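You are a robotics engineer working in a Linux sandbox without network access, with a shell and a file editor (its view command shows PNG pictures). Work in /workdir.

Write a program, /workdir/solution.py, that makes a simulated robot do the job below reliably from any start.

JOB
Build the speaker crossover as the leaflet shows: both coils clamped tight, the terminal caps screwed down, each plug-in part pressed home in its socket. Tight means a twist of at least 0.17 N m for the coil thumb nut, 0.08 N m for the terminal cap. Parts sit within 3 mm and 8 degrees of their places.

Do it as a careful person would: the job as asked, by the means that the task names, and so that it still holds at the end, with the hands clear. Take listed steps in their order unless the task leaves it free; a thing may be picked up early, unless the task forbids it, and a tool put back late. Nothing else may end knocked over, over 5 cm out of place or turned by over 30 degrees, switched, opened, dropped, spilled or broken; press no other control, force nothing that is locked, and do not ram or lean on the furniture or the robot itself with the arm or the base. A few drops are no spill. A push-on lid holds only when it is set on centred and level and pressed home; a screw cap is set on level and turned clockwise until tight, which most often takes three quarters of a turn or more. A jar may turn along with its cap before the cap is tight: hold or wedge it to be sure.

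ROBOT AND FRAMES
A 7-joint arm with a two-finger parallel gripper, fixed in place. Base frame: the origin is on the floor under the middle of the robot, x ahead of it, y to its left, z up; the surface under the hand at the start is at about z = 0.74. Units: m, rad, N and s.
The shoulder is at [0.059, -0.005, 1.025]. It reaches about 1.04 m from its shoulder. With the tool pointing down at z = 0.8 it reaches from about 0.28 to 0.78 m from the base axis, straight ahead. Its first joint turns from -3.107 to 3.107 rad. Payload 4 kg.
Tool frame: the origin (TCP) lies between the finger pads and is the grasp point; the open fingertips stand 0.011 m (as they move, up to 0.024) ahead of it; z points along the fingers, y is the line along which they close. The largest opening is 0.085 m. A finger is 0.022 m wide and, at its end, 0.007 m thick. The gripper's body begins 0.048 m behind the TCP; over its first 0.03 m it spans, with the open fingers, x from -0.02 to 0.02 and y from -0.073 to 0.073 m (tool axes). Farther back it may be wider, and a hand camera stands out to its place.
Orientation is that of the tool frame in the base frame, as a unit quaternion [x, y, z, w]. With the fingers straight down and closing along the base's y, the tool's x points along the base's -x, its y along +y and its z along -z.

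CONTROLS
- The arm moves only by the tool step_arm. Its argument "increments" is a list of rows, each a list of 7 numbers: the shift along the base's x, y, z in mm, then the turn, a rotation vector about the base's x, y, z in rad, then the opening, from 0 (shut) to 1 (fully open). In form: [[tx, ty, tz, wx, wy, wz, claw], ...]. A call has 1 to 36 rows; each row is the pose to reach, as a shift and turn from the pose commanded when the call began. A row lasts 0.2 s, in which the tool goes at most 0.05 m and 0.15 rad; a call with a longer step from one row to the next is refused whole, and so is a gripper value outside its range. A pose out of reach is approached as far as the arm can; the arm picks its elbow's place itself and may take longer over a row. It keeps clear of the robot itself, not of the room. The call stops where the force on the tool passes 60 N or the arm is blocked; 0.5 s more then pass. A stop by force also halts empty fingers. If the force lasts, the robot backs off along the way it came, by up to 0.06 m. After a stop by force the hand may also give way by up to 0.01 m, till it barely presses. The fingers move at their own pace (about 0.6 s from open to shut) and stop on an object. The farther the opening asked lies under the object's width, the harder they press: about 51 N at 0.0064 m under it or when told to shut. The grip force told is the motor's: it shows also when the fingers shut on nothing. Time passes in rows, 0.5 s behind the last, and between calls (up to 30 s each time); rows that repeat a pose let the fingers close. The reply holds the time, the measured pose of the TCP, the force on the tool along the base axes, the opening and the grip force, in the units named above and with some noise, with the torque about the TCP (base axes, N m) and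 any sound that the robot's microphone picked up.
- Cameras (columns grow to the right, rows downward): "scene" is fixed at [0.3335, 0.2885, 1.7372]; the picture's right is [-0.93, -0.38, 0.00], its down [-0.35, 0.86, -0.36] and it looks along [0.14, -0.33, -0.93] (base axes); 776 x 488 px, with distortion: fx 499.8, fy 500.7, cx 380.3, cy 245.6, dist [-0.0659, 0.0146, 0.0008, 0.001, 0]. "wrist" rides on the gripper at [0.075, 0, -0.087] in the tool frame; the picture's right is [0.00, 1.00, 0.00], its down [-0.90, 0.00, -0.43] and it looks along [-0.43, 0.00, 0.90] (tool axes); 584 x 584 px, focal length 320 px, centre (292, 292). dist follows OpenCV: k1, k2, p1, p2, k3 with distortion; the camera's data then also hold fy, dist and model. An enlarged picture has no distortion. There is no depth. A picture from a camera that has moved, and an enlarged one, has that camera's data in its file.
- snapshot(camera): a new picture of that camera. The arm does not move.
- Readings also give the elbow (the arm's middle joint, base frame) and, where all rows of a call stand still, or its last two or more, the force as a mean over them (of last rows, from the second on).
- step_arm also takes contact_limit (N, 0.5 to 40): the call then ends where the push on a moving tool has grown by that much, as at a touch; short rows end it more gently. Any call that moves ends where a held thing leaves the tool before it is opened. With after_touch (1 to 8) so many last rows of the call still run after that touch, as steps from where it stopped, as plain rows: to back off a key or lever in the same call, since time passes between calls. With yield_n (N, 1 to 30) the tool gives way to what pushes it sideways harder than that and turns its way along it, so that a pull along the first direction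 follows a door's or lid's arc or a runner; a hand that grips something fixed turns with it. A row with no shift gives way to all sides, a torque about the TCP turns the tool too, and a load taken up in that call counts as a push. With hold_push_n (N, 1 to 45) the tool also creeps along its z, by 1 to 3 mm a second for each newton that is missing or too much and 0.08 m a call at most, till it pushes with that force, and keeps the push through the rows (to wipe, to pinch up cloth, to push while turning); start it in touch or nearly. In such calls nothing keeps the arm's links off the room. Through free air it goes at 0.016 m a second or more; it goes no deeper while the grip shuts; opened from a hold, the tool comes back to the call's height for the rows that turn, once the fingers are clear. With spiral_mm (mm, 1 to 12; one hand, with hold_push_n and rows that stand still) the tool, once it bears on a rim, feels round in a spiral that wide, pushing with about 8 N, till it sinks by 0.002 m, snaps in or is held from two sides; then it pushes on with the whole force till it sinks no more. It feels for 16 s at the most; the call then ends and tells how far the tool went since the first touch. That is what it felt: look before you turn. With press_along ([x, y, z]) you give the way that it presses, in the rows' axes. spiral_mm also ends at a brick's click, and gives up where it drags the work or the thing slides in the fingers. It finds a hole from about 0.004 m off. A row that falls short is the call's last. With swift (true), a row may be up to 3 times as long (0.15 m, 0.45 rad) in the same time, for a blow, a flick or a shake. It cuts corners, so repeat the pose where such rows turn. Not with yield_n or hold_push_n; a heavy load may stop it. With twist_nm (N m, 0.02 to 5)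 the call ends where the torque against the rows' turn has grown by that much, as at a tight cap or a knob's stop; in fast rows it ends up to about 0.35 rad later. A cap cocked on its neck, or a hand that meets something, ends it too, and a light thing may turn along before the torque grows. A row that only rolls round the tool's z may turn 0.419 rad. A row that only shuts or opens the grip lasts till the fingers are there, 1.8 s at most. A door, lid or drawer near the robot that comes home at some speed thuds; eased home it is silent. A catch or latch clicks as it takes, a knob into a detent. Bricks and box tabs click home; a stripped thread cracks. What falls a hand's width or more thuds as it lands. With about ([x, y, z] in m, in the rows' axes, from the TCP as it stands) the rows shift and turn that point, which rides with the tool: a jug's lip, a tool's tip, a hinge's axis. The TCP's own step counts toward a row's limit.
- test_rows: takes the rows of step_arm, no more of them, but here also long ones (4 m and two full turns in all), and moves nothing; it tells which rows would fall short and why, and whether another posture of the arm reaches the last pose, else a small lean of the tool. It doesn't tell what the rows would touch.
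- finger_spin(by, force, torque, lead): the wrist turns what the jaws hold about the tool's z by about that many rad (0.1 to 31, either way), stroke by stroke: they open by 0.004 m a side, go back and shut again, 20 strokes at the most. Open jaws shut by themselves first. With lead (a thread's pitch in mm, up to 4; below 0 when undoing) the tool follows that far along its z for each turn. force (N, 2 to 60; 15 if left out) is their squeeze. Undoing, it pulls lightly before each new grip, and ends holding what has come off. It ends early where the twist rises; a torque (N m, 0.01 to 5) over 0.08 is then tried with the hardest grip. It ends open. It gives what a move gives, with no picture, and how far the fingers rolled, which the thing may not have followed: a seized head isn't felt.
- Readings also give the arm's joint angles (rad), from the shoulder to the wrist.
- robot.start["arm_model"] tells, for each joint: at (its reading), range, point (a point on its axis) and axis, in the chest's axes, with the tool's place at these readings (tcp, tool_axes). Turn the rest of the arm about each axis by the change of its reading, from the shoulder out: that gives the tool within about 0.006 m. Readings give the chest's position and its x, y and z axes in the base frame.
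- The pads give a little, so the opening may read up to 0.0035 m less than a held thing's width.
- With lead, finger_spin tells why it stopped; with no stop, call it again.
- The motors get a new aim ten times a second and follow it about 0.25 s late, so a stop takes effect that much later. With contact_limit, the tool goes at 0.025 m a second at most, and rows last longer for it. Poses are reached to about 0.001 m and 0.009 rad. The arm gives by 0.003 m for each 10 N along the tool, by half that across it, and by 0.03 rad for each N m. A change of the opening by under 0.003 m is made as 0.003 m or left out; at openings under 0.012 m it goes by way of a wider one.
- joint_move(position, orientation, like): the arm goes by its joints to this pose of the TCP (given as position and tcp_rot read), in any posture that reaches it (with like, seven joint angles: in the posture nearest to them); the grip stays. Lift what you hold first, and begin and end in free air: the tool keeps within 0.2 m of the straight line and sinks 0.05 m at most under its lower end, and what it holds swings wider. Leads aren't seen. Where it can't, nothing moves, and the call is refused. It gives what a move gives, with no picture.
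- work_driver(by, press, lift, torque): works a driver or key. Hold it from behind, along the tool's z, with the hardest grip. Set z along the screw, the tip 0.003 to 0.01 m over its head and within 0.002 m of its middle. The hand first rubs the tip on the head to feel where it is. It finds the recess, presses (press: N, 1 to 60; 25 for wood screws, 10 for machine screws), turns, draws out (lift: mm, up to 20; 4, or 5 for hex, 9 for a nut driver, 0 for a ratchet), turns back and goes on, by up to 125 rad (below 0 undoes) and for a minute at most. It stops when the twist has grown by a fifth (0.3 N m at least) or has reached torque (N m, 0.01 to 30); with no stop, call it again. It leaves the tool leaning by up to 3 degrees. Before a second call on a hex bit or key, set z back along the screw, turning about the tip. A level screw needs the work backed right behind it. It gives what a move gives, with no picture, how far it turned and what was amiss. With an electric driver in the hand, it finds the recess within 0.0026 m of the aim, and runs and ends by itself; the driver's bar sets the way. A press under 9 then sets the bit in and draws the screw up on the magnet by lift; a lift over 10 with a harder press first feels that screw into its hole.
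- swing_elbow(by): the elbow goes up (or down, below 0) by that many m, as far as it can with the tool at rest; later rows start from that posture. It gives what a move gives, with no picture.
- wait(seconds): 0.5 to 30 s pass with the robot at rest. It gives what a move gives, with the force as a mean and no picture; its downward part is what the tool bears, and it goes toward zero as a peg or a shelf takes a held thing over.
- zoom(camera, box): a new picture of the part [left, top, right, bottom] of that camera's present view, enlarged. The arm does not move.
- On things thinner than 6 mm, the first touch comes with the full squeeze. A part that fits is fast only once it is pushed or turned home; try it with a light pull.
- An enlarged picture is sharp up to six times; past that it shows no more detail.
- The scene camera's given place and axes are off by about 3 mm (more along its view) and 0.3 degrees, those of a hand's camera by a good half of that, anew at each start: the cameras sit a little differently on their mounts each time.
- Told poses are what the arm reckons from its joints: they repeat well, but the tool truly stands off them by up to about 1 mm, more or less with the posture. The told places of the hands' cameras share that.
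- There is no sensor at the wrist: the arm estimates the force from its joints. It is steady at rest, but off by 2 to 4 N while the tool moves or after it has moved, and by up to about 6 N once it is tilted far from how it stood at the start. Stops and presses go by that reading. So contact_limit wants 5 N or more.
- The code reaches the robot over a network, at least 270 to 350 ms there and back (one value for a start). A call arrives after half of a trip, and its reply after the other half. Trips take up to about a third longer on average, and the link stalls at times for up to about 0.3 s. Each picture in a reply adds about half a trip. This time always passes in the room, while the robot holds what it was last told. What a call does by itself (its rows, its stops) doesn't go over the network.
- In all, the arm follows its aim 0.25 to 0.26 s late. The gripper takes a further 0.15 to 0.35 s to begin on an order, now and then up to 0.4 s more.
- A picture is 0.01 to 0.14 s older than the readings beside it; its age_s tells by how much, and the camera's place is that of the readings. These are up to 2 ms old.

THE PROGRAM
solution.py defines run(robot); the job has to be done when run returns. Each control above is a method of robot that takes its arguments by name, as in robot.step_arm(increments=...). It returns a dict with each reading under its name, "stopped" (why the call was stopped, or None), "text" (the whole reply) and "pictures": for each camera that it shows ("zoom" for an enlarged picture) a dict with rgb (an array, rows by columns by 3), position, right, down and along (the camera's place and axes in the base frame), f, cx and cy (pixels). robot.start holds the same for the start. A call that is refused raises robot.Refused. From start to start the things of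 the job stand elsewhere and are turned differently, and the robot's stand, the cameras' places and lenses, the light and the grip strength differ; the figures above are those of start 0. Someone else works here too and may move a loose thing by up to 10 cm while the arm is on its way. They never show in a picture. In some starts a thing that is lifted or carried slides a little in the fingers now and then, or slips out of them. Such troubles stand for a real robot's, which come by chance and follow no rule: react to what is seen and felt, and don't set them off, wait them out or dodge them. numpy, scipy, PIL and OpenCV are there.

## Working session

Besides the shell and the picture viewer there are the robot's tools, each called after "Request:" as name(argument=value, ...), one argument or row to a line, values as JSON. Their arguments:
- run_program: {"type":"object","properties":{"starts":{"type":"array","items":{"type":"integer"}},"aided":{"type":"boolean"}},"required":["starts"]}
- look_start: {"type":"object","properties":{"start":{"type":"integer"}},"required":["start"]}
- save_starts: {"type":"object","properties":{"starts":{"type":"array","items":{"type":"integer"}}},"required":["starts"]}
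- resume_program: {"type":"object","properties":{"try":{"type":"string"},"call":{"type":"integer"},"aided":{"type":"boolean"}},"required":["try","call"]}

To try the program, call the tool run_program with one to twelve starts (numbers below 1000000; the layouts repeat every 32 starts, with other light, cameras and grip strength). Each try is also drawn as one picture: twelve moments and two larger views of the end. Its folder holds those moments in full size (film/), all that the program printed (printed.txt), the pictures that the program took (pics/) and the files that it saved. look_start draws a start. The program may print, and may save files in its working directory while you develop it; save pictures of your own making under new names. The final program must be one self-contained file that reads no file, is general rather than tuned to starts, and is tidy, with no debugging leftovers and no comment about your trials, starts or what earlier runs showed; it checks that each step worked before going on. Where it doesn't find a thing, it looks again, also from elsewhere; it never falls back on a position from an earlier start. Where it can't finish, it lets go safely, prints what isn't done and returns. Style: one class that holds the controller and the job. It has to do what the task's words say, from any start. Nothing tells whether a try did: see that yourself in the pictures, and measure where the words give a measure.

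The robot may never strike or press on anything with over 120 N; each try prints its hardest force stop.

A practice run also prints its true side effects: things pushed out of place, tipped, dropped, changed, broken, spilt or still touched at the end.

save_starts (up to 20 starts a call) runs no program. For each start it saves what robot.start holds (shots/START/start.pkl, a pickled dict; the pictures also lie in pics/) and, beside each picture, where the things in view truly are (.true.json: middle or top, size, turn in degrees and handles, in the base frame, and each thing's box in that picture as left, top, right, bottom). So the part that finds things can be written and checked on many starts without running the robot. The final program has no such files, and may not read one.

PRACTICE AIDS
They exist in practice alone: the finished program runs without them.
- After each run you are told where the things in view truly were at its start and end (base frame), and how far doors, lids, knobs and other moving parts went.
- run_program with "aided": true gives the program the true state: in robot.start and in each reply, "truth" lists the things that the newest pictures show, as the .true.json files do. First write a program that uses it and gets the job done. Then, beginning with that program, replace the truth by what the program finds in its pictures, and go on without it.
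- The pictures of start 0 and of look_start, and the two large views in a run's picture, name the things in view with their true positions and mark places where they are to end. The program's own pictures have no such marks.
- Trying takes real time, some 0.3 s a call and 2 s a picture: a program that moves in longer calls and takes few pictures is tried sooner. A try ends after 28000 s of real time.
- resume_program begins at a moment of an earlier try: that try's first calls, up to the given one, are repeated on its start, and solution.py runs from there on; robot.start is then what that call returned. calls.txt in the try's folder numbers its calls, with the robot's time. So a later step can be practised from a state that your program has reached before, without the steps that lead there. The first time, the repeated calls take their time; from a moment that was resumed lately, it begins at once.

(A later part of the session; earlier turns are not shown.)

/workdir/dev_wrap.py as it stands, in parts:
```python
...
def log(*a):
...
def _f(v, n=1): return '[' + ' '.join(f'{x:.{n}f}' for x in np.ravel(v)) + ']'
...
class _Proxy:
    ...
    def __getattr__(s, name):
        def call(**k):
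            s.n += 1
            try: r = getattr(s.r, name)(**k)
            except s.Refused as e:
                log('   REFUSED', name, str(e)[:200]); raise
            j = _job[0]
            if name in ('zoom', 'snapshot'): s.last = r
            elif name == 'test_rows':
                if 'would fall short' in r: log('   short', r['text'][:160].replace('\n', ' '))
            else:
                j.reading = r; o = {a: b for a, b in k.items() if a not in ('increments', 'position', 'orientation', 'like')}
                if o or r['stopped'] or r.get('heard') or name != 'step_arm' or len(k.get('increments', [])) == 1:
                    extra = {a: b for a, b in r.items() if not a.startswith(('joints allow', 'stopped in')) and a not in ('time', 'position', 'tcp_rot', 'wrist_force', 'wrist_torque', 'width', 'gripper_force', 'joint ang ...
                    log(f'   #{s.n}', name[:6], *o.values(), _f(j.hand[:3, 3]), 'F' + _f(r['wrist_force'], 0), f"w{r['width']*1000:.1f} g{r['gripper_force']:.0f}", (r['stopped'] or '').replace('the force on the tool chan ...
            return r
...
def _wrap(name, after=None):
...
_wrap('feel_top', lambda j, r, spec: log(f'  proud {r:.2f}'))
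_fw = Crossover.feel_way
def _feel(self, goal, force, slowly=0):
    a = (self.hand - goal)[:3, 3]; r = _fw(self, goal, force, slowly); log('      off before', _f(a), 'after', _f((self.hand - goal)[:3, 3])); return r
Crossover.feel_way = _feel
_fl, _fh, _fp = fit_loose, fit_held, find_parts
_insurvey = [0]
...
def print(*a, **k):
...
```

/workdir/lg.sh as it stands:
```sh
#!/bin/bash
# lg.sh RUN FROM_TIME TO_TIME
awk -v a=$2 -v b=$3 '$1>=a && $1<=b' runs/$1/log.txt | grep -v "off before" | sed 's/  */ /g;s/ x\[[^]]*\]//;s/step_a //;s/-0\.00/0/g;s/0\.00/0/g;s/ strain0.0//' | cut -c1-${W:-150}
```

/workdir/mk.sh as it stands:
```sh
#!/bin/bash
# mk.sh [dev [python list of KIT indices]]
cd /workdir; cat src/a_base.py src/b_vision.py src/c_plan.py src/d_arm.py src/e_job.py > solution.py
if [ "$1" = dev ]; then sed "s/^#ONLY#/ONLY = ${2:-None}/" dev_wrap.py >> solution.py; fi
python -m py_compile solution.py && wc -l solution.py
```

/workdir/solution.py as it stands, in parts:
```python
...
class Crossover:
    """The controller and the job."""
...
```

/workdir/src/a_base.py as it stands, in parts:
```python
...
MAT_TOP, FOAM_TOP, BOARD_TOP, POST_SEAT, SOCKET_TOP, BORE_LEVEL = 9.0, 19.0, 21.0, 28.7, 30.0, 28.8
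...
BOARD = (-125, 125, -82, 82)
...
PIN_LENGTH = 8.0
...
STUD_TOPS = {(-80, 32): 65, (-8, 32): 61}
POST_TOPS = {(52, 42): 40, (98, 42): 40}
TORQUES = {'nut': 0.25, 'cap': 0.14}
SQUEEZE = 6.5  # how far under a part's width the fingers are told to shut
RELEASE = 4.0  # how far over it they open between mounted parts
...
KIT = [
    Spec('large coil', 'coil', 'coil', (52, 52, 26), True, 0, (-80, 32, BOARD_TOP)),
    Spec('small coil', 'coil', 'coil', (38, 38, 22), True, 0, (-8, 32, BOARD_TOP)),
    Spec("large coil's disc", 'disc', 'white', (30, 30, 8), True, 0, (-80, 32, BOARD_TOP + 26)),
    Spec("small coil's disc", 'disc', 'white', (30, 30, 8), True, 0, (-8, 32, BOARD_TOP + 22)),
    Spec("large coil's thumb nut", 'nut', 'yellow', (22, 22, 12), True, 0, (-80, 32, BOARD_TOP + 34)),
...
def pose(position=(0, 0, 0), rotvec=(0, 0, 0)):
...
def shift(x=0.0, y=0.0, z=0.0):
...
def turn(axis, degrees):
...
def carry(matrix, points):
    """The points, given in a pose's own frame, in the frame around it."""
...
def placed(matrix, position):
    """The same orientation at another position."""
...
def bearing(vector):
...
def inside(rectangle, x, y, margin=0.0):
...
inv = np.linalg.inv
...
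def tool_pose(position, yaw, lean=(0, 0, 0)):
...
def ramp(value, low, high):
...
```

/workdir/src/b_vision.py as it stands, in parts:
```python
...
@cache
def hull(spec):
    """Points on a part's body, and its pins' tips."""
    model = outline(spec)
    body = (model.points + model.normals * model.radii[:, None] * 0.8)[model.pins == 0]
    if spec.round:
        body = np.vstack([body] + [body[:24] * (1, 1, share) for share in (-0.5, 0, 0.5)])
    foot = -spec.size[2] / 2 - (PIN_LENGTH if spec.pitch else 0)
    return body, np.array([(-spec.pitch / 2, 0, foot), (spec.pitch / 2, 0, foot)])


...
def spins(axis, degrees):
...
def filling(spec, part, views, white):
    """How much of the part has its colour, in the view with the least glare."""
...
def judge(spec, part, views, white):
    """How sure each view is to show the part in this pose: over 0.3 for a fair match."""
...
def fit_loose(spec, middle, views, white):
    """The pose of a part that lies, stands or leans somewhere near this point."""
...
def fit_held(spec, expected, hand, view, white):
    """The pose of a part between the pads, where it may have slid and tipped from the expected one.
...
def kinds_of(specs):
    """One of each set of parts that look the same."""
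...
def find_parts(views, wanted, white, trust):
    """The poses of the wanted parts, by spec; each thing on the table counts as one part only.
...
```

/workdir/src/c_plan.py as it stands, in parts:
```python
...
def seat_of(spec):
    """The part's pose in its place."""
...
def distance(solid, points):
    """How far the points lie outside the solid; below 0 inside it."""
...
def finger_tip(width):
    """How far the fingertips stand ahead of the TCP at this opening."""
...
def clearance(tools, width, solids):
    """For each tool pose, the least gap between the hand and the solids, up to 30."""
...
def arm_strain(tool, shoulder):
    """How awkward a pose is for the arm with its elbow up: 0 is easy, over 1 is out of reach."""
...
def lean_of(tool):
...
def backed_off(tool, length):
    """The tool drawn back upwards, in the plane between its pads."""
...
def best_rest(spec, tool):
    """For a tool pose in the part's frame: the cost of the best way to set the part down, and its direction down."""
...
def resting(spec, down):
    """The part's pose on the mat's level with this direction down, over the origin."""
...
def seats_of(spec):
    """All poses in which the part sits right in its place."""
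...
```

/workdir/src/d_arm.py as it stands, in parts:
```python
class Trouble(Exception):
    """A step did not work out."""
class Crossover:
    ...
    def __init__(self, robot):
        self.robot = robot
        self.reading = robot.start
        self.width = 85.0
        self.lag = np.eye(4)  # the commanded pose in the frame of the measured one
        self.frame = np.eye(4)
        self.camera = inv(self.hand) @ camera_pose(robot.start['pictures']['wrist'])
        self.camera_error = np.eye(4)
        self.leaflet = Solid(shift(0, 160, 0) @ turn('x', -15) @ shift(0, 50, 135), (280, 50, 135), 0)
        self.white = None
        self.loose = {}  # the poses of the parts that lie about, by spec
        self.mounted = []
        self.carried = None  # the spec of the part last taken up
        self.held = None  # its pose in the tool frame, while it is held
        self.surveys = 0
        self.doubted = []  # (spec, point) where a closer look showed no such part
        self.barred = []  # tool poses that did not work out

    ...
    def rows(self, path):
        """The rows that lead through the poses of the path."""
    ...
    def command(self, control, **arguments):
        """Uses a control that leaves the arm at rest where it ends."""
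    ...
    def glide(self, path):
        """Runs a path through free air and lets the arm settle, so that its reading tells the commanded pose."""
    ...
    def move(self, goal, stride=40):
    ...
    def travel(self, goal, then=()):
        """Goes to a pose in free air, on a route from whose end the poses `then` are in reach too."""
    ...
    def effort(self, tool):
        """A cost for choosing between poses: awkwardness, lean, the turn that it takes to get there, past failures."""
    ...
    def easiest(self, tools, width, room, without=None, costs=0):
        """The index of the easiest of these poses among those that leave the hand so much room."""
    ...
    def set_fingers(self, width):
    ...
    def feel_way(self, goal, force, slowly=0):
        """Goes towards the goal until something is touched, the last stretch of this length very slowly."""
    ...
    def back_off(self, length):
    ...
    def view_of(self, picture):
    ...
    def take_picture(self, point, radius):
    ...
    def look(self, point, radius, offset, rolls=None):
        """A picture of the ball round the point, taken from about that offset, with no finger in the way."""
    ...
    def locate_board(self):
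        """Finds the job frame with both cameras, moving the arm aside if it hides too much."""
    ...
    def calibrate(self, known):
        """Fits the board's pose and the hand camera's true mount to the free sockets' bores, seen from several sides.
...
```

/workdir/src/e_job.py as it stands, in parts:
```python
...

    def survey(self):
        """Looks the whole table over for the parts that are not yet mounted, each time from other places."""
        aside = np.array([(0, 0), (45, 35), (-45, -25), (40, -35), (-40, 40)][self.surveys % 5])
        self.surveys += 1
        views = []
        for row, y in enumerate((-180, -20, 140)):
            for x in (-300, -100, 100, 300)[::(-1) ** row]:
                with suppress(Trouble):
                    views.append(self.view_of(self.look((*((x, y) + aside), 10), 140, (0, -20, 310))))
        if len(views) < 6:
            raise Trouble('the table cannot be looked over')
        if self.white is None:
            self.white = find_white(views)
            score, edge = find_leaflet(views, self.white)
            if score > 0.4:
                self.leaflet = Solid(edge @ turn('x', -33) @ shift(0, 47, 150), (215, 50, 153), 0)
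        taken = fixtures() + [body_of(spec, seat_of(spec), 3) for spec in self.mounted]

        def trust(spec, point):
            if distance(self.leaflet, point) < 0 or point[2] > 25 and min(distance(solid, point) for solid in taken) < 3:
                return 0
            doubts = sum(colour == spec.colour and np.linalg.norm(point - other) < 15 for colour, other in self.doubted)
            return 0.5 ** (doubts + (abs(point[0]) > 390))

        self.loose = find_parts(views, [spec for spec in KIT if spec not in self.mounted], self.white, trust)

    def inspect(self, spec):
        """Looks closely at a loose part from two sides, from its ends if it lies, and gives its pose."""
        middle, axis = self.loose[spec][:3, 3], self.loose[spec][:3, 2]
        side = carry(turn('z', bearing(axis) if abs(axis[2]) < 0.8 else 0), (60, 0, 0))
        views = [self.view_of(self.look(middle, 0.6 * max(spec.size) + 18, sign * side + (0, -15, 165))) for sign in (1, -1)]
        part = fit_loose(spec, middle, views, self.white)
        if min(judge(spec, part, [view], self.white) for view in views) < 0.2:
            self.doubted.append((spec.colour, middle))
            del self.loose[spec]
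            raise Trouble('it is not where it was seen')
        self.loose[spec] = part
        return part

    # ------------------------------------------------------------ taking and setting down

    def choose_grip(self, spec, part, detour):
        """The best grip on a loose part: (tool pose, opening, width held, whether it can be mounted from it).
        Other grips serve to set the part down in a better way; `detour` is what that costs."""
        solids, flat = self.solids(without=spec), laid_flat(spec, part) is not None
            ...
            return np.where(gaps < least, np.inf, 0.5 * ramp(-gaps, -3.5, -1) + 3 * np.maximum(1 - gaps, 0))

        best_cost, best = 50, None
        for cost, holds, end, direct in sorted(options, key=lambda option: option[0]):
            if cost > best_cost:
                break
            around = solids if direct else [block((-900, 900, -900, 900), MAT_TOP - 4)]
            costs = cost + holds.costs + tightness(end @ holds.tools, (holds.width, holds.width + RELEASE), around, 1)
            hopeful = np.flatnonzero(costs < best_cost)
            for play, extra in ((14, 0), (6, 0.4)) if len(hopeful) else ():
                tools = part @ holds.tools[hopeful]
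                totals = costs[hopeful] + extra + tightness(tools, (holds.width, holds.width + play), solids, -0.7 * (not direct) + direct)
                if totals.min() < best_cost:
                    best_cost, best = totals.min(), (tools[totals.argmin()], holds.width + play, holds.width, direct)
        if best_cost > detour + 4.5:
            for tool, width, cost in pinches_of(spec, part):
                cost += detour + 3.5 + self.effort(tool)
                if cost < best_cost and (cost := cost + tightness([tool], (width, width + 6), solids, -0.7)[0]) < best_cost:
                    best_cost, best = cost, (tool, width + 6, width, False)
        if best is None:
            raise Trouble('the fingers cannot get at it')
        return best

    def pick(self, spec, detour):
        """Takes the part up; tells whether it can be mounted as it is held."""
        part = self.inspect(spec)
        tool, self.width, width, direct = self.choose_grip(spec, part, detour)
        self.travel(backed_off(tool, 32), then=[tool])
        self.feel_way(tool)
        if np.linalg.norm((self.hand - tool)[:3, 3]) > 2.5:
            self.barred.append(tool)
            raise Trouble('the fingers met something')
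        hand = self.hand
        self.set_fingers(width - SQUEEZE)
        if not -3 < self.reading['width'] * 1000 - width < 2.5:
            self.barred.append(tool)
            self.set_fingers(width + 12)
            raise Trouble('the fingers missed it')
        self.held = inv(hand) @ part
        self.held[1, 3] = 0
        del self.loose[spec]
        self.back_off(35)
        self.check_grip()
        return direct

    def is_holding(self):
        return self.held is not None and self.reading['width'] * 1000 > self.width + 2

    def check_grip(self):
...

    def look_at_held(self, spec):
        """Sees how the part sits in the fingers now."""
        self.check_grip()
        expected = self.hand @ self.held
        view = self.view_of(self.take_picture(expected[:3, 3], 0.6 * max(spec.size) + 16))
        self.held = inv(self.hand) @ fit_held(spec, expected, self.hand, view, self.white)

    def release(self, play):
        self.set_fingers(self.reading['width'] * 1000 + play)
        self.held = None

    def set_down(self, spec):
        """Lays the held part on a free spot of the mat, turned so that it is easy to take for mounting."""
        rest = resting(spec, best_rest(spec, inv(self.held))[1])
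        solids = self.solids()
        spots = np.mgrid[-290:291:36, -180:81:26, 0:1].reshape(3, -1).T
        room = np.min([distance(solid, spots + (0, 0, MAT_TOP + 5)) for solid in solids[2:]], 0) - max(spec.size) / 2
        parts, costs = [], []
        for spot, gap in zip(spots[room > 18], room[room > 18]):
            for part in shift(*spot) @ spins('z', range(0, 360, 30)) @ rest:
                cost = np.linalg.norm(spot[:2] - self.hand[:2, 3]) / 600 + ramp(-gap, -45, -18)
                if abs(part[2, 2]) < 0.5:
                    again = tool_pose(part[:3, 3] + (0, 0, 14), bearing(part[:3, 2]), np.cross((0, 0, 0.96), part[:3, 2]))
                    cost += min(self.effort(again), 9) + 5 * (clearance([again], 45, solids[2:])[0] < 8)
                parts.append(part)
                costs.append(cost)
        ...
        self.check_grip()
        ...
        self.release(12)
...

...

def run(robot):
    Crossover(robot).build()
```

```bash
cd /workdir && cp src/e_job.py /tmp/e_job_old.py && python - <<'EOF'
s=open('src/e_job.py').read()
def rep(a,b,count=1):
    global s
    assert a in s, a
    s=s.replace(a,b,count)
def between(a,b,new):
    global s
    i=s.index(a); j=s.index(b,i)
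    s=s[:i]+new+s[j:]

rep("""            doubts = sum(colour == spec.colour and np.linalg.norm(point - other) < 15 for colour, other in self.doubted)
""","""            doubts = sum(other.size == spec.size and np.linalg.norm(point - place) < 15 for other, place in self.doubted)
""")
between("    def inspect(self, spec):","    # ------------------------------------------------------------ taking",'''    def inspect(self, spec):
        """Looks closely at a loose part from two sides, makes sure that it is this part, and gives its pose."""
        middle, axis = self.loose[spec][:3, 3], self.loose[spec][:3, 2]
        heading = bearing(axis) + 90 * spec.round if abs(axis[2]) < 0.8 else 0
        side = carry(turn('z', heading + 55 * self.attempt), (60, 0, 0))
        views = [self.view_of(self.look(middle, 0.6 * max(spec.size) + 18, sign * side + (0, -15, 165))) for sign in (1, -1)]
        part = fit_loose(spec, middle, views, self.white)
        scores = judge(spec, part, views, self.white)
        rivals = [rival for rival in kinds_of(self.unmounted()) if rival.size != spec.size and filling(rival, part, views, self.white) > 0.3]
        rival_scores = [judge(rival, fit_loose(rival, part[:3, 3], views, self.white), views, self.white).mean() for rival in rivals]
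        if scores.min() < 0.17 or max(rival_scores, default=0) > 1.15 * scores.mean():
            self.doubted.append((spec, middle))
            del self.loose[spec]
            raise Trouble('it is not where it was seen')
        self.loose[spec] = part
        return part

''')
rep("""        self.loose = find_parts(views, [spec for spec in KIT if spec not in self.mounted], self.white, trust)
""","""        self.loose = find_parts(views, self.unmounted(), self.white, trust)
""")
rep("""    def survey(self):
""","""    def unmounted(self):
        return [spec for spec in KIT if spec not in self.mounted]

    def survey(self):
""")
rep("""            hopeful = np.flatnonzero(costs < best_cost)
""","""            if direct and spec.kind in TORQUES:
                costs = costs + np.hypot(*holds.tools[:, :2, 3].T) / 4
            hopeful = np.flatnonzero(costs < best_cost)
""")
rep("""                cost += detour + 3.5 + self.effort(tool)
""","""                cost += detour + 3 + self.effort(tool) + best_rest(spec, inv(part) @ tool)[0]
""")
between("    def pick(self, spec, detour):","    def is_holding",'''    def pick(self, spec, detour):
        """Takes the part up; tells whether it can be mounted as it is held."""
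        part = self.inspect(spec)
        tool, self.width, width, direct = self.choose_grip(spec, part, detour)
        self.travel(backed_off(tool, 32), then=[tool])
        if not self.feel_way(tool, 10):
            self.move(tool)
        if np.linalg.norm((self.hand - tool)[:3, 3]) > 2.5:
            self.barred.append(tool)
            raise Trouble('the fingers met something')
        hand = self.hand
        self.set_fingers(width - SQUEEZE)
        if not -3 < self.reading['width'] * 1000 - width < 2.5:
            self.barred.append(tool)
            self.set_fingers(width + 12)
            raise Trouble('the fingers missed it')
        self.carried, self.held = spec, inv(hand) @ part
        self.held[1, 3] = 0
        del self.loose[spec]
        self.back_off(35)
        self.check_grip()
        return direct

''')
between("    def look_at_held(self, spec):","    def release",'''    def look_at_held(self):
        """Sees how the part sits in the fingers now; a tilt too slight to be seen surely counts as none."""
        self.check_grip()
        spec, expected = self.carried, self.hand @ self.held
        view = self.view_of(self.take_picture(expected[:3, 3], 0.6 * max(spec.size) + 16))
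        part = fit_held(spec, expected, self.hand, view, self.white)
        tilt, foot = np.cross(part[:3, 2], expected[:3, 2]), carry(part, foot_of(spec))
        if np.linalg.norm(tilt) < np.radians(4):
            part = pose(foot, tilt) @ shift(*-foot) @ part
        self.held = inv(self.hand) @ part

''')
between("    def set_down(self, spec):","def run(robot)",'''    def set_down(self):
        """Lays the held part on a free spot of the mat, turned so that it is easy to take for mounting."""
        spec, solids = self.carried, self.solids()
        rest = resting(spec, best_rest(spec, inv(self.held))[1])
        spots = np.mgrid[-290:291:36, -180:81:26, 0:1].reshape(3, -1).T
        room = np.min([distance(solid, spots + (0, 0, MAT_TOP + 5)) for solid in solids[2:]], 0) - max(spec.size) / 2
        parts, costs = [], []
        for spot, gap in zip(spots[room > 18], room[room > 18]):
            for part in shift(*spot) @ spins('z', range(0, 360, 30)) @ rest:
                cost = np.linalg.norm(spot[:2] - self.hand[:2, 3]) / 600 + ramp(-gap, -45, -18)
                cost += 3 * arm_strain(tool_pose(spot + (0, 30, 40), 0), self.shoulder)
                if abs(part[2, 2]) < 0.5:
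                    again = tool_pose(part[:3, 3] + (0, 0, 14), bearing(part[:3, 2]), np.cross((0, 0, 0.96), part[:3, 2]))
                    cost += min(self.effort(again), 9) + 5 * (clearance([again], 45, solids[2:])[0] < 8)
                parts.append(part)
                costs.append(cost)
        tools = [part @ inv(self.held) for part in parts]
        index = self.easiest([shift(z=8) @ tool for tool in tools], self.width + 20, 0, costs=costs)
        self.travel(shift(z=20) @ tools[index], then=[tools[index]])
        self.check_grip()
        self.feel_way(shift(z=-3) @ tools[index], 6, slowly=9)
        self.release(12)
        self.loose[spec] = parts[index]
        self.back_off(35)

    # ------------------------------------------------------------ mounting

    def over(self, seat, height):
        """The tool pose that has the held part so high over its seat."""
        return shift(z=height) @ seat @ inv(self.held)

    def offset_from(self, seat):
        """Where the held part's foot is, from where it is to be."""
        return carry(self.hand @ self.held, foot_of(self.carried)) - carry(seat, foot_of(self.carried))

    def thread_on(self, seat, entry):
        """Lowers the held part over its stud or post as far as it goes freely; tells whether it got there."""
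        self.feel_way(self.over(seat, entry - 3), 8, slowly=9)
        if self.offset_from(seat)[2] > entry - 1.5:
            self.command(self.robot.step_arm, increments=self.rows([self.aim] * 5), hold_push_n=10, spiral_mm=4)
            seat = shift(*self.offset_from(seat)[:2]) @ seat
        enough = entry - 2.2 if self.carried.kind in TORQUES else 2.5
        for force in (8, 11, 14):
            self.feel_way(self.over(seat, -1.5), force, slowly=12)
            if self.offset_from(seat)[2] < enough:
                return True
        return False

    def plug_in(self, seat, play):
        """Works the held part's pins into their bores, on a helix that begins so wide; tells whether they went in."""
        shares, angles = np.linspace(0, 1, 33), np.arange(33) * np.pi / 4
        self.glide([shift(play * (1 - share) * np.cos(angle), 1.3 * play * (1 - share) * np.sin(angle))
                    @ self.over(seat, PIN_LENGTH - 0.5 - 4.5 * share) for share, angle in zip(shares, angles)])
        if 'snap' in str(self.reading.get('heard')):
            return True
        self.look_at_held()
        return self.offset_from(seat)[2] < PIN_LENGTH - 2.4 and (self.hand @ self.held)[2, 2] > np.cos(np.radians(10))

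    def mount(self, spec):
        """Sets the held part onto its stud or post, or its pins into their socket, and keeps hold of it."""
        entry = PIN_LENGTH if spec.pitch else (STUD_TOPS | POST_TOPS)[spec.place[:2]] - spec.place[2]
        width, seats = self.width + SQUEEZE + RELEASE, seats_of(spec)
        seat = seats[self.easiest(seats @ inv(self.held), width, 0.5)]
        self.travel(self.over(seat, entry + 14), then=[self.over(seat, 0)])
        for play, yaw in ((1.2, 0), (1.8, 6), (2.4, -6)):
            self.look_at_held()
            tool = self.over(seat, 0)
            if clearance([tool], width, self.solids())[0] < -0.5 or lean_of(tool) > (50 if spec.pitch else 4):
                raise Trouble('it has slid in the fingers')
            turned = seat @ turn('z', yaw * spec.round)
            self.move(self.over(turned, entry + 6), stride=8)
            self.move(self.over(turned, entry + 2), stride=1)
            went_on = self.plug_in(turned, play) if spec.pitch else self.thread_on(turned, entry)
            self.check_grip()
            if went_on:
                self.mounted.append(spec)
                return
            self.move(shift(z=entry + 14 - self.offset_from(seat)[2]) @ self.aim, stride=4)
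        raise Trouble('it does not go on')

    def feel_top(self, spec):
        """Touches the part in its place with the shut fingers; tells how far it stands higher than it should."""
        beside = 16 if spec.place[:2] in STUD_TOPS else 0
        top = np.add(spec.place, (0, 0, spec.size[2] + finger_tip(0)))
        tools = [tool_pose(top, yaw) @ shift(x=beside) for yaw in range(0, 360, 30)]
        tool = tools[self.easiest([shift(z=2) @ tool for tool in tools], 0, 1)]
        self.move(shift(z=max(tool[2, 3] + 20 - self.hand[2, 3], 0)) @ self.aim)
        self.width = 0.0
        self.travel(shift(z=16) @ tool, then=[tool])
        self.feel_way(shift(z=-5) @ tool, 7, slowly=16)
        return (self.hand - tool)[2, 3]

    def screw_down(self, spec):
        """Turns the nut or cap between the fingers until it is tight; tells whether it got so."""
        if np.linalg.norm(self.hand[:2, 3] - spec.place[:2]) > 1.8 and self.held is not None:
            self.release(8)
            self.move(placed(self.aim, (*spec.place[:2], self.hand[2, 3])))
        self.held = None
        for _ in range(6):
            stopped = self.command(self.robot.finger_spin, by=20, force=20, torque=TORQUES[spec.kind], lead=1)
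            self.width = self.reading['width'] * 1000
            if stopped:
                return 'torque asked for' in stopped
        return False

    def fasten(self, spec):
        """Screws or presses the mounted part home, and feels that it sits at its height."""
        fast = spec.kind in ('coil', 'disc')
        if self.held is not None:
            if spec.kind in TORQUES:
                fast = self.screw_down(spec)
            else:
                self.release(RELEASE)
            self.back_off(45)
        for force in (40, 45, None):
            proud = self.feel_top(spec)
            if fast and -3 < proud < 1.3:
                return self.back_off(20)
            if not -3 < proud < (6.5 if spec.pitch else 12) or force is None:
                break
            if spec.pitch:
                self.command(self.robot.step_arm, increments=self.rows([self.aim] * 10), hold_push_n=force)
                fast = True
            self.back_off(25)
            if spec.kind in TORQUES:
                self.width = spec.size[0] + 10.0
                height = spec.size[2] + proud - 7.5 + finger_tip(spec.size[0])
                tool = placed(self.aim, np.add(spec.place, (0, 0, height)))
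                self.move(shift(z=20) @ tool, stride=8)
                self.feel_way(tool, 10)
                fast = self.screw_down(spec)
                self.back_off(25)
        if proud < -3 or spec.pitch:
            self.mounted.remove(spec)
            if proud > -3:
                self.loose[spec] = shift(z=proud) @ seat_of(spec)
        raise Trouble('it is not in its place' if proud < -3 else f'it stands {proud:.1f} mm too high')

    # ------------------------------------------------------------ the job

    def put_aside(self, spec):
        self.pick(spec, -20)
        self.set_down()

    def bring(self, spec):
        """Fetches the part and mounts it; one that lies awkwardly is first set down in a better way."""
        if spec not in self.loose:
            self.survey()
        if spec not in self.loose:
            raise Trouble('it was not found')
        for other, part in list(self.loose.items()):
            hemming = self.attempt > 1 and np.linalg.norm((part - self.loose[spec])[:3, 3]) < 30 + max(spec.size) / 2
            if other != spec and (inside(BOARD, *part[:2, 3]) or hemming):
                self.put_aside(other)
        self.calibrate(known=True)
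        for detour in (4, 8, 12, 12, 12):
            if self.pick(spec, detour):
                return self.mount(spec)
            self.set_down()
        raise Trouble('it cannot be turned the right way')

    def free_hand(self):
        """After trouble: gets the hand clear and empty. A part lost over its place may well have dropped into it."""
        if self.held is not None and not self.is_holding() and np.linalg.norm(self.offset_from(seat_of(self.carried))[:2]) < 6:
            self.mounted.append(self.carried)
            self.held = None
        self.back_off(max(100 - self.hand[2, 3], 5))
        if self.is_holding():
            self.look_at_held()
            self.set_down()
        self.held = None

    def install(self, spec):
        for self.attempt in range(14):
            try:
                if self.attempt:
                    self.free_hand()
                if spec not in self.mounted:
                    self.bring(spec)
                self.fasten(spec)
                return True
            except (Trouble, self.robot.Refused) as trouble:
                print(f'{spec.name}: {trouble}')
        return False

    def build(self):
        left = list(KIT)
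        try:
            self.locate_board()
            self.calibrate(known=False)
            while left and self.install(left[0]):
                left.pop(0)
            self.free_hand()
        except (Trouble, self.robot.Refused) as trouble:
            print(trouble)
        self.width = 85.0
        self.back_off(max(200 - self.hand[2, 3], 5))
        print('Not done: ' + ', '.join(spec.name for spec in left) if left else 'The crossover is built.')


''')
open('src/e_job.py','w').write(s)

s=open('src/d_arm.py').read()
rep("""        self.surveys = 0
""","""        self.surveys = 0
        self.attempt = 0  # at the present part
""")
open('src/d_arm.py','w').write(s)
s=open('src/b_vision.py').read()
rep("""    foot = -spec.size[2] / 2 - (PIN_LENGTH if spec.pitch else 0)
    return body, np.array([(-spec.pitch / 2, 0, foot), (spec.pitch / 2, 0, foot)])
""","""    return body, foot_of(spec) + [(-spec.pitch / 2, 0, 0), (spec.pitch / 2, 0, 0)]
""")
rep("""@cache
def hull(spec):""","""def foot_of(spec):
    \"\"\"The middle of a part's underside, or between its pins' tips.\"\"\"
    return np.array([0, 0, -spec.size[2] / 2 - (PIN_LENGTH if spec.pitch else 0)])


@cache
def hull(spec):""")
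open('src/b_vision.py','w').write(s)
s=open('src/a_base.py').read()
rep("TORQUES = {'nut': 0.25, 'cap': 0.14}","TORQUES = {'nut': 0.27, 'cap': 0.17}")
open('src/a_base.py','w').write(s)
EOF
grep -n "def hull" -B6 -A10 src/b_vision.py
```

```text
153-def foot_of(spec):
154-    """The middle of a part's underside, or between its pins' tips."""
155-    return np.array([0, 0, -spec.size[2] / 2 - (PIN_LENGTH if spec.pitch else 0)])
156-
157-
158-@cache
159:def hull(spec):
160-    """Points on a part's body, and its pins' tips."""
161-    model = outline(spec)
162-    body = (model.points + model.normals * model.radii[:, None] * 0.8)[model.pins == 0]
163-    if spec.round:
164-        body = np.vstack([body] + [body[:24] * (1, 1, share) for share in (-0.5, 0, 0.5)])
165-    return body, foot_of(spec) + [(-spec.pitch / 2, 0, 0), (spec.pitch / 2, 0, 0)]
166-
167-
168-def floating(spec, poses):
169-    """For each pose, how far the part hangs over the ground; pins may stick in it."""
```

```bash
cd /workdir && python - <<'EOF'
s=open('src/e_job.py').read()
def rep(a,b,count=1):
    global s
    assert a in s, a
    s=s.replace(a,b,count)
rep("self.pick(spec, -20)","self.pick(spec, 0)")
rep("""        self.move(shift(z=max(tool[2, 3] + 20 - self.hand[2, 3], 0)) @ self.aim)
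""","")
rep("""        for _ in range(6):
            stopped""","""        for _ in range(4):
            stopped""")
open('src/e_job.py','w').write(s)
s=open('dev_wrap.py').read()
rep("""_fw = Crossover.feel_way
def _feel(self, goal, force, slowly=0):
    a = (self.hand - goal)[:3, 3]; r = _fw(self, goal, force, slowly); log('      off before', _f(a), 'after', _f((self.hand - goal)[:3, 3])); return r
Crossover.feel_way = _feel
""","""for _n in ('plug_in', 'thread_on'): _wrap(_n, lambda j, r, seat, x: log('  IN', r, _f(j.offset_from(seat)), 'F' + _f(j.reading['wrist_force'], 0), f'lean{lean_of(j.hand):.0f} head{bearing(j.hand[:3,2]):.0f}'))
_cal = Crossover.calibrate
def _calib(self, known):
    f, n = self.frame, self.robot.n; _cal(self, known); d = inv(f) @ self.frame
    if self.robot.n - n > 8 or np.abs(d - np.eye(4)).max() > 1e-6: log('  calibrated', self.robot.n - n, _f(d[:3, 3]), f'{bearing(d[:3,0]):.2f}')
Crossover.calibrate = _calib
""")
rep("or name != 'step_arm' or len(k.get('increments', [])) == 1:","or name != 'step_arm' or len(k.get('increments', [])) == 1 and r['gripper_force'] > 1:")
open('dev_wrap.py','w').write(s)
EOF
./mk.sh dev "[8,9,10,11,12,13,14]"; python -m pyflakes solution.py 2>/dev/null | head
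```

```text
1558 solution.py
```

Request:
run_program(
  starts=[0,9,15,5],
  aided=true,
)

```text
start 0: the program ran to its end; ended at 1794 s after 854 calls; force stops 0; side effects: none; picture: runs/023_start0/film.png
truly, at the start (base frame, m): large copper coil middle [0.635, 0.247, 0.762], turned 157.0 degrees; coil clamp disc middle [0.572, 0.323, 0.753], turned 9.0 degrees; small copper coil middle [0.701, 0.129, 0.757], turned 11.0 degrees; coil clamp disc middle [0.365, 0.123, 0.753], turned -20.0 degrees; coil thumb nut middle [0.422, 0.158, 0.755], turned 3.0 degrees; coil thumb nut middle [0.432, 0.276, 0.755], turned 4.0 degrees; terminal cap middle [0.395, -0.113, 0.758], turned -135.0 degrees; terminal cap middle [0.543, 0.217, 0.758], turned 73.0 degrees; bass capacitor middle [0.703, -0.096, 0.753], turned -16.0 degrees; midrange capacitor middle [0.66, -0.217, 0.749], turned 9.0 degrees; film capacitor middle [0.604, -0.188, 0.756], turned -99.0 degrees; cement resistor middle [0.389, -0.367, 0.745], turned -118.0 degrees; cement resistor middle [0.316, -0.161, 0.754], turned 3.0 degrees; speaker relay middle [0.338, -0.28, 0.758], turned -121.0 degrees; speaker fuse middle [0.483, -0.324, 0.754], turned 65.0 degrees; grey job board middle [0.5, 0.0, 0.749], turned -98.0 degrees
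truly, at the end (base frame, m): large copper coil middle [0.635, 0.247, 0.762], turned 157.0 degrees; coil clamp disc middle [0.572, 0.323, 0.753], turned 9.0 degrees; small copper coil middle [0.702, 0.129, 0.756], turned 9.0 degrees; coil clamp disc middle [0.365, 0.123, 0.753], turned -20.0 degrees; coil thumb nut middle [0.422, 0.158, 0.755], turned 3.0 degrees; coil thumb nut middle [0.432, 0.276, 0.755], turned 4.0 degrees; terminal cap middle [0.395, -0.113, 0.758], turned -135.0 degrees; terminal cap middle [0.543, 0.217, 0.758], turned 73.0 degrees; bass capacitor middle [0.703, -0.096, 0.753], turned -16.0 degrees; midrange capacitor middle [0.66, -0.217, 0.749], turned 9.0 degrees; film capacitor middle [0.604, -0.188, 0.756], turned -99.0 degrees; cement resistor middle [0.611, 0.17, 0.754], turned 113.0 degrees; cement resistor middle [0.316, -0.161, 0.754], turned 3.0 degrees; speaker fuse middle [0.483, -0.324, 0.754], turned 65.0 degrees; crossover board middle [0.555, -0.007, 0.777], turned -98.0 degrees; grey job board middle [0.5, 0.0, 0.749], turned -98.0 degrees
white resistor: it is not in its place
white resistor: it is not in its place
white resistor: it does not go on
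white resistor: it does not go on
white resistor: it does not go on
white resistor: it does not go on
white resistor: it does not go on
white resistor: it does not go on
white resistor: it is not in its place
white resistor: it does not go on
white resistor: it does not go on
white resistor: it does not go on
white resistor: it does not go on
white resistor: it does not go on
Not done: white resistor, grey resistor, relay, fuse, film capacitor, midrange capacitor, bass capacitor

start 9: the program ran to its end; ended at 1627 s after 802 calls; force stops 0; side effects: none; picture: runs/023_start9/film.png
truly, at the start (base frame, m): large copper coil middle [0.796, 0.349, 0.762], turned 177.0 degrees; coil clamp disc middle [0.524, 0.257, 0.753], turned -86.0 degrees; small copper coil middle [0.735, 0.234, 0.76], turned 59.0 degrees; coil clamp disc middle [0.463, 0.187, 0.753], turned 173.0 degrees; coil thumb nut middle [0.79, 0.415, 0.75], turned -5.0 degrees; coil thumb nut middle [0.47, 0.027, 0.755], turned -87.0 degrees; terminal cap middle [0.634, 0.242, 0.758], turned 22.0 degrees; terminal cap middle [0.457, 0.304, 0.758], turned 86.0 degrees; bass capacitor middle [0.68, -0.114, 0.762], turned 59.0 degrees; midrange capacitor middle [0.555, -0.139, 0.758], turned 138.0 degrees; film capacitor middle [0.628, -0.229, 0.756], turned 118.0 degrees; cement resistor middle [0.475, 0.235, 0.754], turned -134.0 degrees; cement resistor middle [0.394, -0.143, 0.754], turned 159.0 degrees; speaker relay middle [0.398, -0.081, 0.755], turned -88.0 degrees; speaker fuse middle [0.49, -0.263, 0.749], turned -131.0 degrees; grey job board middle [0.581, 0.094, 0.749], turned -102.0 degrees
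truly, at the end (base frame, m): large copper coil middle [0.796, 0.349, 0.762], turned 177.0 degrees; coil clamp disc middle [0.525, 0.257, 0.753], turned -86.0 degrees; small copper coil middle [0.736, 0.234, 0.76], turned 59.0 degrees; coil clamp disc middle [0.463, 0.187, 0.753], turned 173.0 degrees; coil thumb nut middle [0.791, 0.417, 0.749], turned -3.0 degrees; coil thumb nut middle [0.471, 0.027, 0.755], turned -87.0 degrees; terminal cap middle [0.635, 0.242, 0.758], turned 22.0 degrees; terminal cap middle [0.458, 0.304, 0.758], turned 86.0 degrees; bass capacitor middle [0.68, -0.114, 0.762], turned 59.0 degrees; film capacitor middle [0.629, -0.229, 0.756], turned 118.0 degrees; cement resistor middle [0.484, 0.121, 0.754], turned 18.0 degrees; cement resistor middle [0.395, -0.143, 0.754], turned 159.0 degrees; speaker relay middle [0.399, -0.081, 0.755], turned -88.0 degrees; grey job board middle [0.582, 0.094, 0.749], turned -102.0 degrees; crossover board middle [0.636, 0.083, 0.777], turned -102.0 degrees
white resistor: it does not go on
white resistor: it does not go on
white resistor: it does not go on
white resistor: it does not go on
white resistor: it does not go on
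white resistor: it does not go on
white resistor: it does not go on
white resistor: it does not go on
white resistor: it does not go on
white resistor: it does not go on
white resistor: it does not go on
white resistor: it does not go on
white resistor: it does not go on
white resistor: it does not go on
Not done: white resistor, grey resistor, relay, fuse, film capacitor, midrange capacitor, bass capacitor

start 15: the program ran to its end; ended at 1525 s after 675 calls; force stops 0; side effects: none; picture: runs/023_start15/film.png
truly, at the start (base frame, m): large copper coil middle [0.745, 0.181, 0.76], turned 48.0 degrees; coil clamp disc middle [0.634, 0.333, 0.753], turned 25.0 degrees; small copper coil middle [0.742, 0.098, 0.751], turned 77.0 degrees; coil clamp disc middle [0.438, 0.319, 0.753], turned -151.0 degrees; coil thumb nut middle [0.459, 0.191, 0.755], turned 10.0 degrees; coil thumb nut middle [0.414, 0.078, 0.755], turned 90.0 degrees; terminal cap middle [0.466, 0.15, 0.758], turned 158.0 degrees; terminal cap middle [0.399, -0.038, 0.758], turned 138.0 degrees; bass capacitor middle [0.721, -0.263, 0.753], turned 34.0 degrees; midrange capacitor middle [0.522, -0.241, 0.758], turned -30.0 degrees; film capacitor middle [0.609, -0.174, 0.756], turned -102.0 degrees; cement resistor middle [0.48, 0.061, 0.754], turned -74.0 degrees; cement resistor middle [0.426, -0.122, 0.754], turned 179.0 degrees; speaker relay middle [0.353, -0.05, 0.755], turned -53.0 degrees; speaker fuse middle [0.396, -0.082, 0.754], turned -101.0 degrees; grey job board middle [0.528, 0.003, 0.749], turned -102.0 degrees
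truly, at the end (base frame, m): large copper coil middle [0.746, 0.181, 0.76], turned 48.0 degrees; coil clamp disc middle [0.634, 0.334, 0.753], turned 25.0 degrees; small copper coil middle [0.742, 0.098, 0.751], turned 77.0 degrees; coil clamp disc middle [0.438, 0.319, 0.753], turned -151.0 degrees; bass capacitor middle [0.721, -0.263, 0.753], turned 34.0 degrees; midrange capacitor middle [0.522, -0.241, 0.758], turned -12.0 degrees; film capacitor middle [0.609, -0.174, 0.756], turned -102.0 degrees; cement resistor middle [0.605, 0.211, 0.754], turned -71.0 degrees; cement resistor middle [0.426, -0.121, 0.754], turned 179.0 degrees; speaker relay middle [0.353, -0.05, 0.755], turned -53.0 degrees; speaker fuse middle [0.397, -0.082, 0.754], turned -101.0 degrees; crossover board middle [0.582, -0.008, 0.777], turned -102.0 degrees; grey job board middle [0.528, 0.003, 0.749], turned -102.0 degrees; polishing cloth middle [0.721, 0.514, 0.754], its own corners [[0.708, 0.634, 0.741], [0.733, 0.544, 0.741], [0.828, 0.391, 0.741], [0.639, 0.482, 0.741]], 35% lying open; crossover leaflet middle [0.861, -0.063, 0.873], turned -100.0 degrees
white resistor: it does not go on
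white resistor: it does not go on
white resistor: it does not go on
white resistor: it does not go on
white resistor: it does not go on
white resistor: it does not go on
white resistor: it does not go on
white resistor: it does not go on
white resistor: it does not go on
white resistor: it does not go on
white resistor: it does not go on
white resistor: it does not go on
white resistor: it does not go on
white resistor: it does not go on
Not done: white resistor, grey resistor, relay, fuse, film capacitor, midrange capacitor, bass capacitor

start 5: the program ran to its end; ended at 1632 s after 765 calls; force stops 0; side effects: none; picture: runs/023_start5/film.png
truly, at the start (base frame, m): large copper coil middle [0.592, 0.477, 0.762], turned -79.0 degrees; coil clamp disc middle [0.376, 0.359, 0.753], turned 158.0 degrees; small copper coil middle [0.685, 0.415, 0.76], turned 134.0 degrees; coil clamp disc middle [0.469, 0.176, 0.753], turned 110.0 degrees; coil thumb nut middle [0.406, 0.457, 0.755], turned 71.0 degrees; coil thumb nut middle [0.536, 0.329, 0.755], turned -102.0 degrees; terminal cap middle [0.436, 0.114, 0.758], turned -122.0 degrees; terminal cap middle [0.372, 0.287, 0.758], turned -52.0 degrees; bass capacitor middle [0.736, -0.075, 0.761], turned -18.0 degrees; midrange capacitor middle [0.766, 0.061, 0.752], turned 72.0 degrees; film capacitor middle [0.641, -0.094, 0.756], turned -2.0 degrees; cement resistor middle [0.441, 0.294, 0.754], turned -111.0 degrees; cement resistor middle [0.439, -0.026, 0.754], turned 87.0 degrees; speaker relay middle [0.649, -0.137, 0.755], turned 82.0 degrees; speaker fuse middle [0.412, -0.04, 0.748], turned -49.0 degrees; grey job board middle [0.558, 0.176, 0.749], turned -79.0 degrees
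truly, at the end (base frame, m): large copper coil middle [0.592, 0.477, 0.762], turned -79.0 degrees; coil clamp disc middle [0.376, 0.359, 0.753], turned 158.0 degrees; small copper coil middle [0.685, 0.415, 0.76], turned 134.0 degrees; coil clamp disc middle [0.47, 0.176, 0.753], turned 110.0 degrees; coil thumb nut middle [0.406, 0.457, 0.755], turned 71.0 degrees; coil thumb nut middle [0.536, 0.329, 0.755], turned -102.0 degrees; terminal cap middle [0.437, 0.114, 0.758], turned -122.0 degrees; terminal cap middle [0.372, 0.287, 0.758], turned -52.0 degrees; bass capacitor middle [0.737, -0.075, 0.762], turned -18.0 degrees; midrange capacitor middle [0.764, 0.067, 0.75], turned 102.0 degrees; film capacitor middle [0.641, -0.094, 0.756], turned -2.0 degrees; cement resistor middle [0.454, 0.051, 0.754], turned -170.0 degrees; cement resistor middle [0.439, -0.026, 0.754], turned 87.0 degrees; speaker relay middle [0.649, -0.137, 0.755], turned 82.0 degrees; speaker fuse middle [0.41, -0.04, 0.748], turned -48.0 degrees; grey job board middle [0.558, 0.176, 0.749], turned -79.0 degrees
white resistor: it does not go on
white resistor: it is not in its place
white resistor: it does not go on
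white resistor: it does not go on
white resistor: it does not go on
white resistor: it does not go on
white resistor: it does not go on
white resistor: it does not go on
white resistor: it does not go on
white resistor: it does not go on
white resistor: it does not go on
white resistor: it does not go on
white resistor: it does not go on
white resistor: it does not go on
Not done: white resistor, grey resistor, relay, fuse, film capacitor, midrange capacitor, bass capacitor
```

```bash
cd /workdir; W=170 ./lg.sh 023_start0 90 420 | grep -v short | head -50; echo;  W=170 ./lg.sh 023_start9 90 220 | grep -v short | head -30
```

```text
 97.2 seen [377.6 -118.6 5.5] z[-0.35 -0.94 0] white res [0.78 0.77] flat err[0.4 0.1 0.6] tilt90
 97.2 seen [378.3 -119.9 4.2] z[0 0 1.00] small coi [0.16 0.12] flat err[-0.2 -4.9 -0.7] tilt90
 97.2 grip [373.5 -129.7 26.2] z[0.30 0.81 -0.50] lean60 open14 direct=True strain0.7
 107.2 #60 10 [373.6 -129.8 26.5] F[-3 -2 2] w39.6 g0 
 110.3 #62 [373.7 -129.9 26.7] F[-2 -4 3] w26.0 g40 
 112.4 #63 mount white resistor
 118.1 held d [-0.3 0.1 0.4] rot [-2.9 -0.9 1.2] err[-0.1 -0.5 0.6] tilt0/3
 131.3 held d [-0.1 0.1 -0.4] rot [-4.4 -0.9 -0.7] err[0.3 -1.0 -0.6] tilt3/5
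 131.3 IN False [0.4 -1.4 6.4] F[3 -1 8] lean30 head-91
 134.2 held d [0.2 -0.0 0.0] rot [-0.0 0.3 0.8] err[0.2 -0.8 0.2] tilt3/5
 147.1 held d [-0.1 0.1 0.5] rot [-2.9 0.1 -0.4] err[0.1 -0.9 -0.7] tilt2/3
 147.1 IN False [-0.1 -0.8 6.2] F[4 -1 8] lean26 head-93
 150.1 held d [0.3 0.3 -0.5] rot [-0.0 1.1 -0.6] err[-0.0 -0.9 -0.0] tilt2/1
 162.7 held d [0.5 0.2 -0.3] rot [0.0 0.3 0.6] err[0.4 -1.2 -0.5] tilt1/1
 162.7 IN True [0.3 -1.4 5.4] F[0 2 8] lean26 head-92
 175.1 #87 7 [48.3 -15.5 73.3] F[2 0 0] w0.0 g41 
 175.1 proud -5.10
 175.1 !! white resistor: it is not in its place
 175.1 #87 free_hand 
 177.0 #88 survey 
 223.7 found 0[-263 45] 1[-155 126] 2[-103 -206] 3[-330 -28] 4[-264 -160] 5[-146 -154] 6[126 -144] 7[-221 -42] 10[298 -182] 11[325 -23] 12[172 70] 13[197 135] 14[63 159] 
 246.7 seen [47.8 13.1 26.5] z[0.07 1.00 0] white res [0.65 0.67] flat err[0.0 -0.1 0.6] tilt90
 246.7 seen [47.9 14.8 25.1] z[0 0 1.00] small coi [0.17 0.11] flat err[0.4 5.7 -0.7] tilt90
 246.7 grip [47.8 13.1 48.0] z[0 0 -1.00] lean0 open14 direct=False
 254.2 #136 10 [47.7 13.1 47.9] F[1 -1 1] w40.0 g0 
 257.4 #138 [47.8 13.4 48.1] F[1 0 0] w26.0 g40 
 259.5 #139 set_down 
 267.9 #142 6 [33.6 -153.3 36.1] F[2 1 1] w26.0 g40 row 13: TOUCH 
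 278.8 seen [34.2 -153.3 14.5] z[-0.87 0.50 0] white res [0.56 0.64] flat err[-0.2 0.4 0.6] tilt90
 278.8 seen [32.0 -152.6 13.2] z[0 0 1.00] small coi [0.16 0.12] flat err[-5.9 3.2 -0.7] tilt90
 278.8 grip [22.4 -146.5 33.9] z[0.75 -0.43 -0.50] lean60 open14 direct=True
 290.0 #153 10 [22.1 -146.3 33.8] F[4 -2 2] w40.4 g0 
 293.9 #155 [22.0 -146.2 33.9] F[4 -2 2] w26.0 g40 
 295.9 #156 mount white resistor
 302.4 held d [-0.0 0.0 0.3] rot [-1.8 -0.4 0.9] err[-0.2 0.5 -0.2] tilt0/2
 315.3 held d [-0.2 0.2 -0.3] rot [-1.8 -0.6 0.5] err[0.2 -0.2 -0.7] tilt1/2
 315.3 IN False [0.3 -0.8 6.2] F[2 -0 6] lean30 head-91
 318.3 held d [-0.2 0.0 0.3] rot [-1.7 -0.4 0.2] err[-0.0 -0.8 0.2] tilt0/2
 331.0 held d [-0.2 0.3 -0.4] rot [-2.3 -0.1 -1.2] err[-0.2 -1.8 -0.6] tilt1/3
 331.0 IN False [-1.3 -1.7 6.3] F[1 1 11] lean30 head-92
 334.0 held d [0.6 0.1 -0.2] rot [-1.8 0.3 0.0] err[0.3 -1.9 0.1] tilt1/2
 346.8 held d [-0.4 -0.1 -0.4] rot [-3.7 0.2 1.3] err[0.2 -2.8 -0.6] tilt2/4
 346.8 IN True [-0.0 -3.1 5.4] F[-2 -0 8] lean31 head-90
 359.9 #180 7 [47.7 -15.7 73.0] F[1 0 0] w0.0 g41 
 359.9 proud -5.40
 359.9 !! white resistor: it is not in its place
 359.9 #180 free_hand 
 361.8 #181 survey 
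 409.2 found 0[-263 45] 1[-155 126] 2[-330 -28] 3[-103 -206] 4[-146 -154] 5[-264 -160] 6[126 -144] 7[-221 -42] 10[298 -181] 11[325 -23] 12[172 70] 13[197 134] 14[63 159] 

 99.6 seen [-117.4 -191.0 14.5] z[-0.53 -0.85 0] white res [0.80 0.83] flat err[0.4 -0.2 0.3] tilt90
 99.6 seen [-117.2 -192.7 14.5] z[0.18 0 0.98] small coi [0.21 0.17] err[-1.5 -5.3 0.2] tilt90
 99.6 grip [-122.8 -199.5 36.0] z[0.41 0.65 -0.64] lean50 open14 direct=True
 109.6 #60 10 [-122.7 -199.3 36.1] F[3 -4 1] w40.8 g0 
 113.5 #62 [-122.8 -199.4 35.9] F[3 -4 1] w26.0 g31 
 115.6 #63 mount white resistor
 124.9 held d [-0.4 -0.0 0.3] rot [0.4 -0.3 -1.5] err[-0.0 0.6 0.3] tilt0/0
 137.9 held d [-0.0 0.0 -0.4] rot [17.0 -0.5 -0.3] err[-0.5 1.8 -0.2] tilt2/17
 137.9 IN False [0.4 6.5 7.7] F[-0 -2 8] lean40 head92
 140.9 held d [-0.1 -0.0 0.4] rot [-13.5 -0.0 0.2] err[0.1 0.8 0.5] tilt2/3
 154.0 held d [0.3 0.0 0.4] rot [4.9 0.2 -1.2] err[-0.6 0.8 -0.0] tilt3/5
 154.0 IN False [-0.1 2.1 7.3] F[0 -3 7] lean37 head93
 157.1 held d [0.3 -0.0 -0.3] rot [-0.5 0.4 -2.4] err[-0.2 0.6 0.3] tilt2/4
 170.0 held d [-0.2 -0.1 2.2] rot [6.6 0.5 -0.1] err[-0.0 0.3 1.2] tilt9/7
 170.0 IN False [-0.0 -0.2 9.5] F[-7 -3 9] lean32 head96
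 173.0 !! white resistor: it does not go on
 173.0 #84 free_hand 
 174.9 held d [-0.3 -0.0 -0.5] rot [0.6 0.2 -0.0] err[-0.4 -0.5 -0.0] tilt9/7
 174.9 #86 set_down 
 185.6 #89 6 [10.7 -148.8 34.5] F[3 1 -1] w26.0 g31 row 13: TOUCH 
 202.3 seen [-1.6 -153.9 14.5] z[0.87 0.49 0] white res [0.66 0.66] flat err[-0.4 0.2 0.3] tilt90
 202.3 seen [-0.3 -153.1 13.2] z[0 0 1.00] small coi [0.14 0.15] flat err[4.5 3.0 -1.1] tilt90
 202.3 grip [7.1 -149.0 36.0] z[-0.67 -0.37 -0.64] lean50 open14 direct=True
 212.0 #109 10 [7.0 -149.0 36.1] F[2 1 -1] w40.0 g0 
 216.1 #111 [7.0 -149.0 36.2] F[2 1 -2] w26.0 g31 
 218.2 #112 mount white resistor
```

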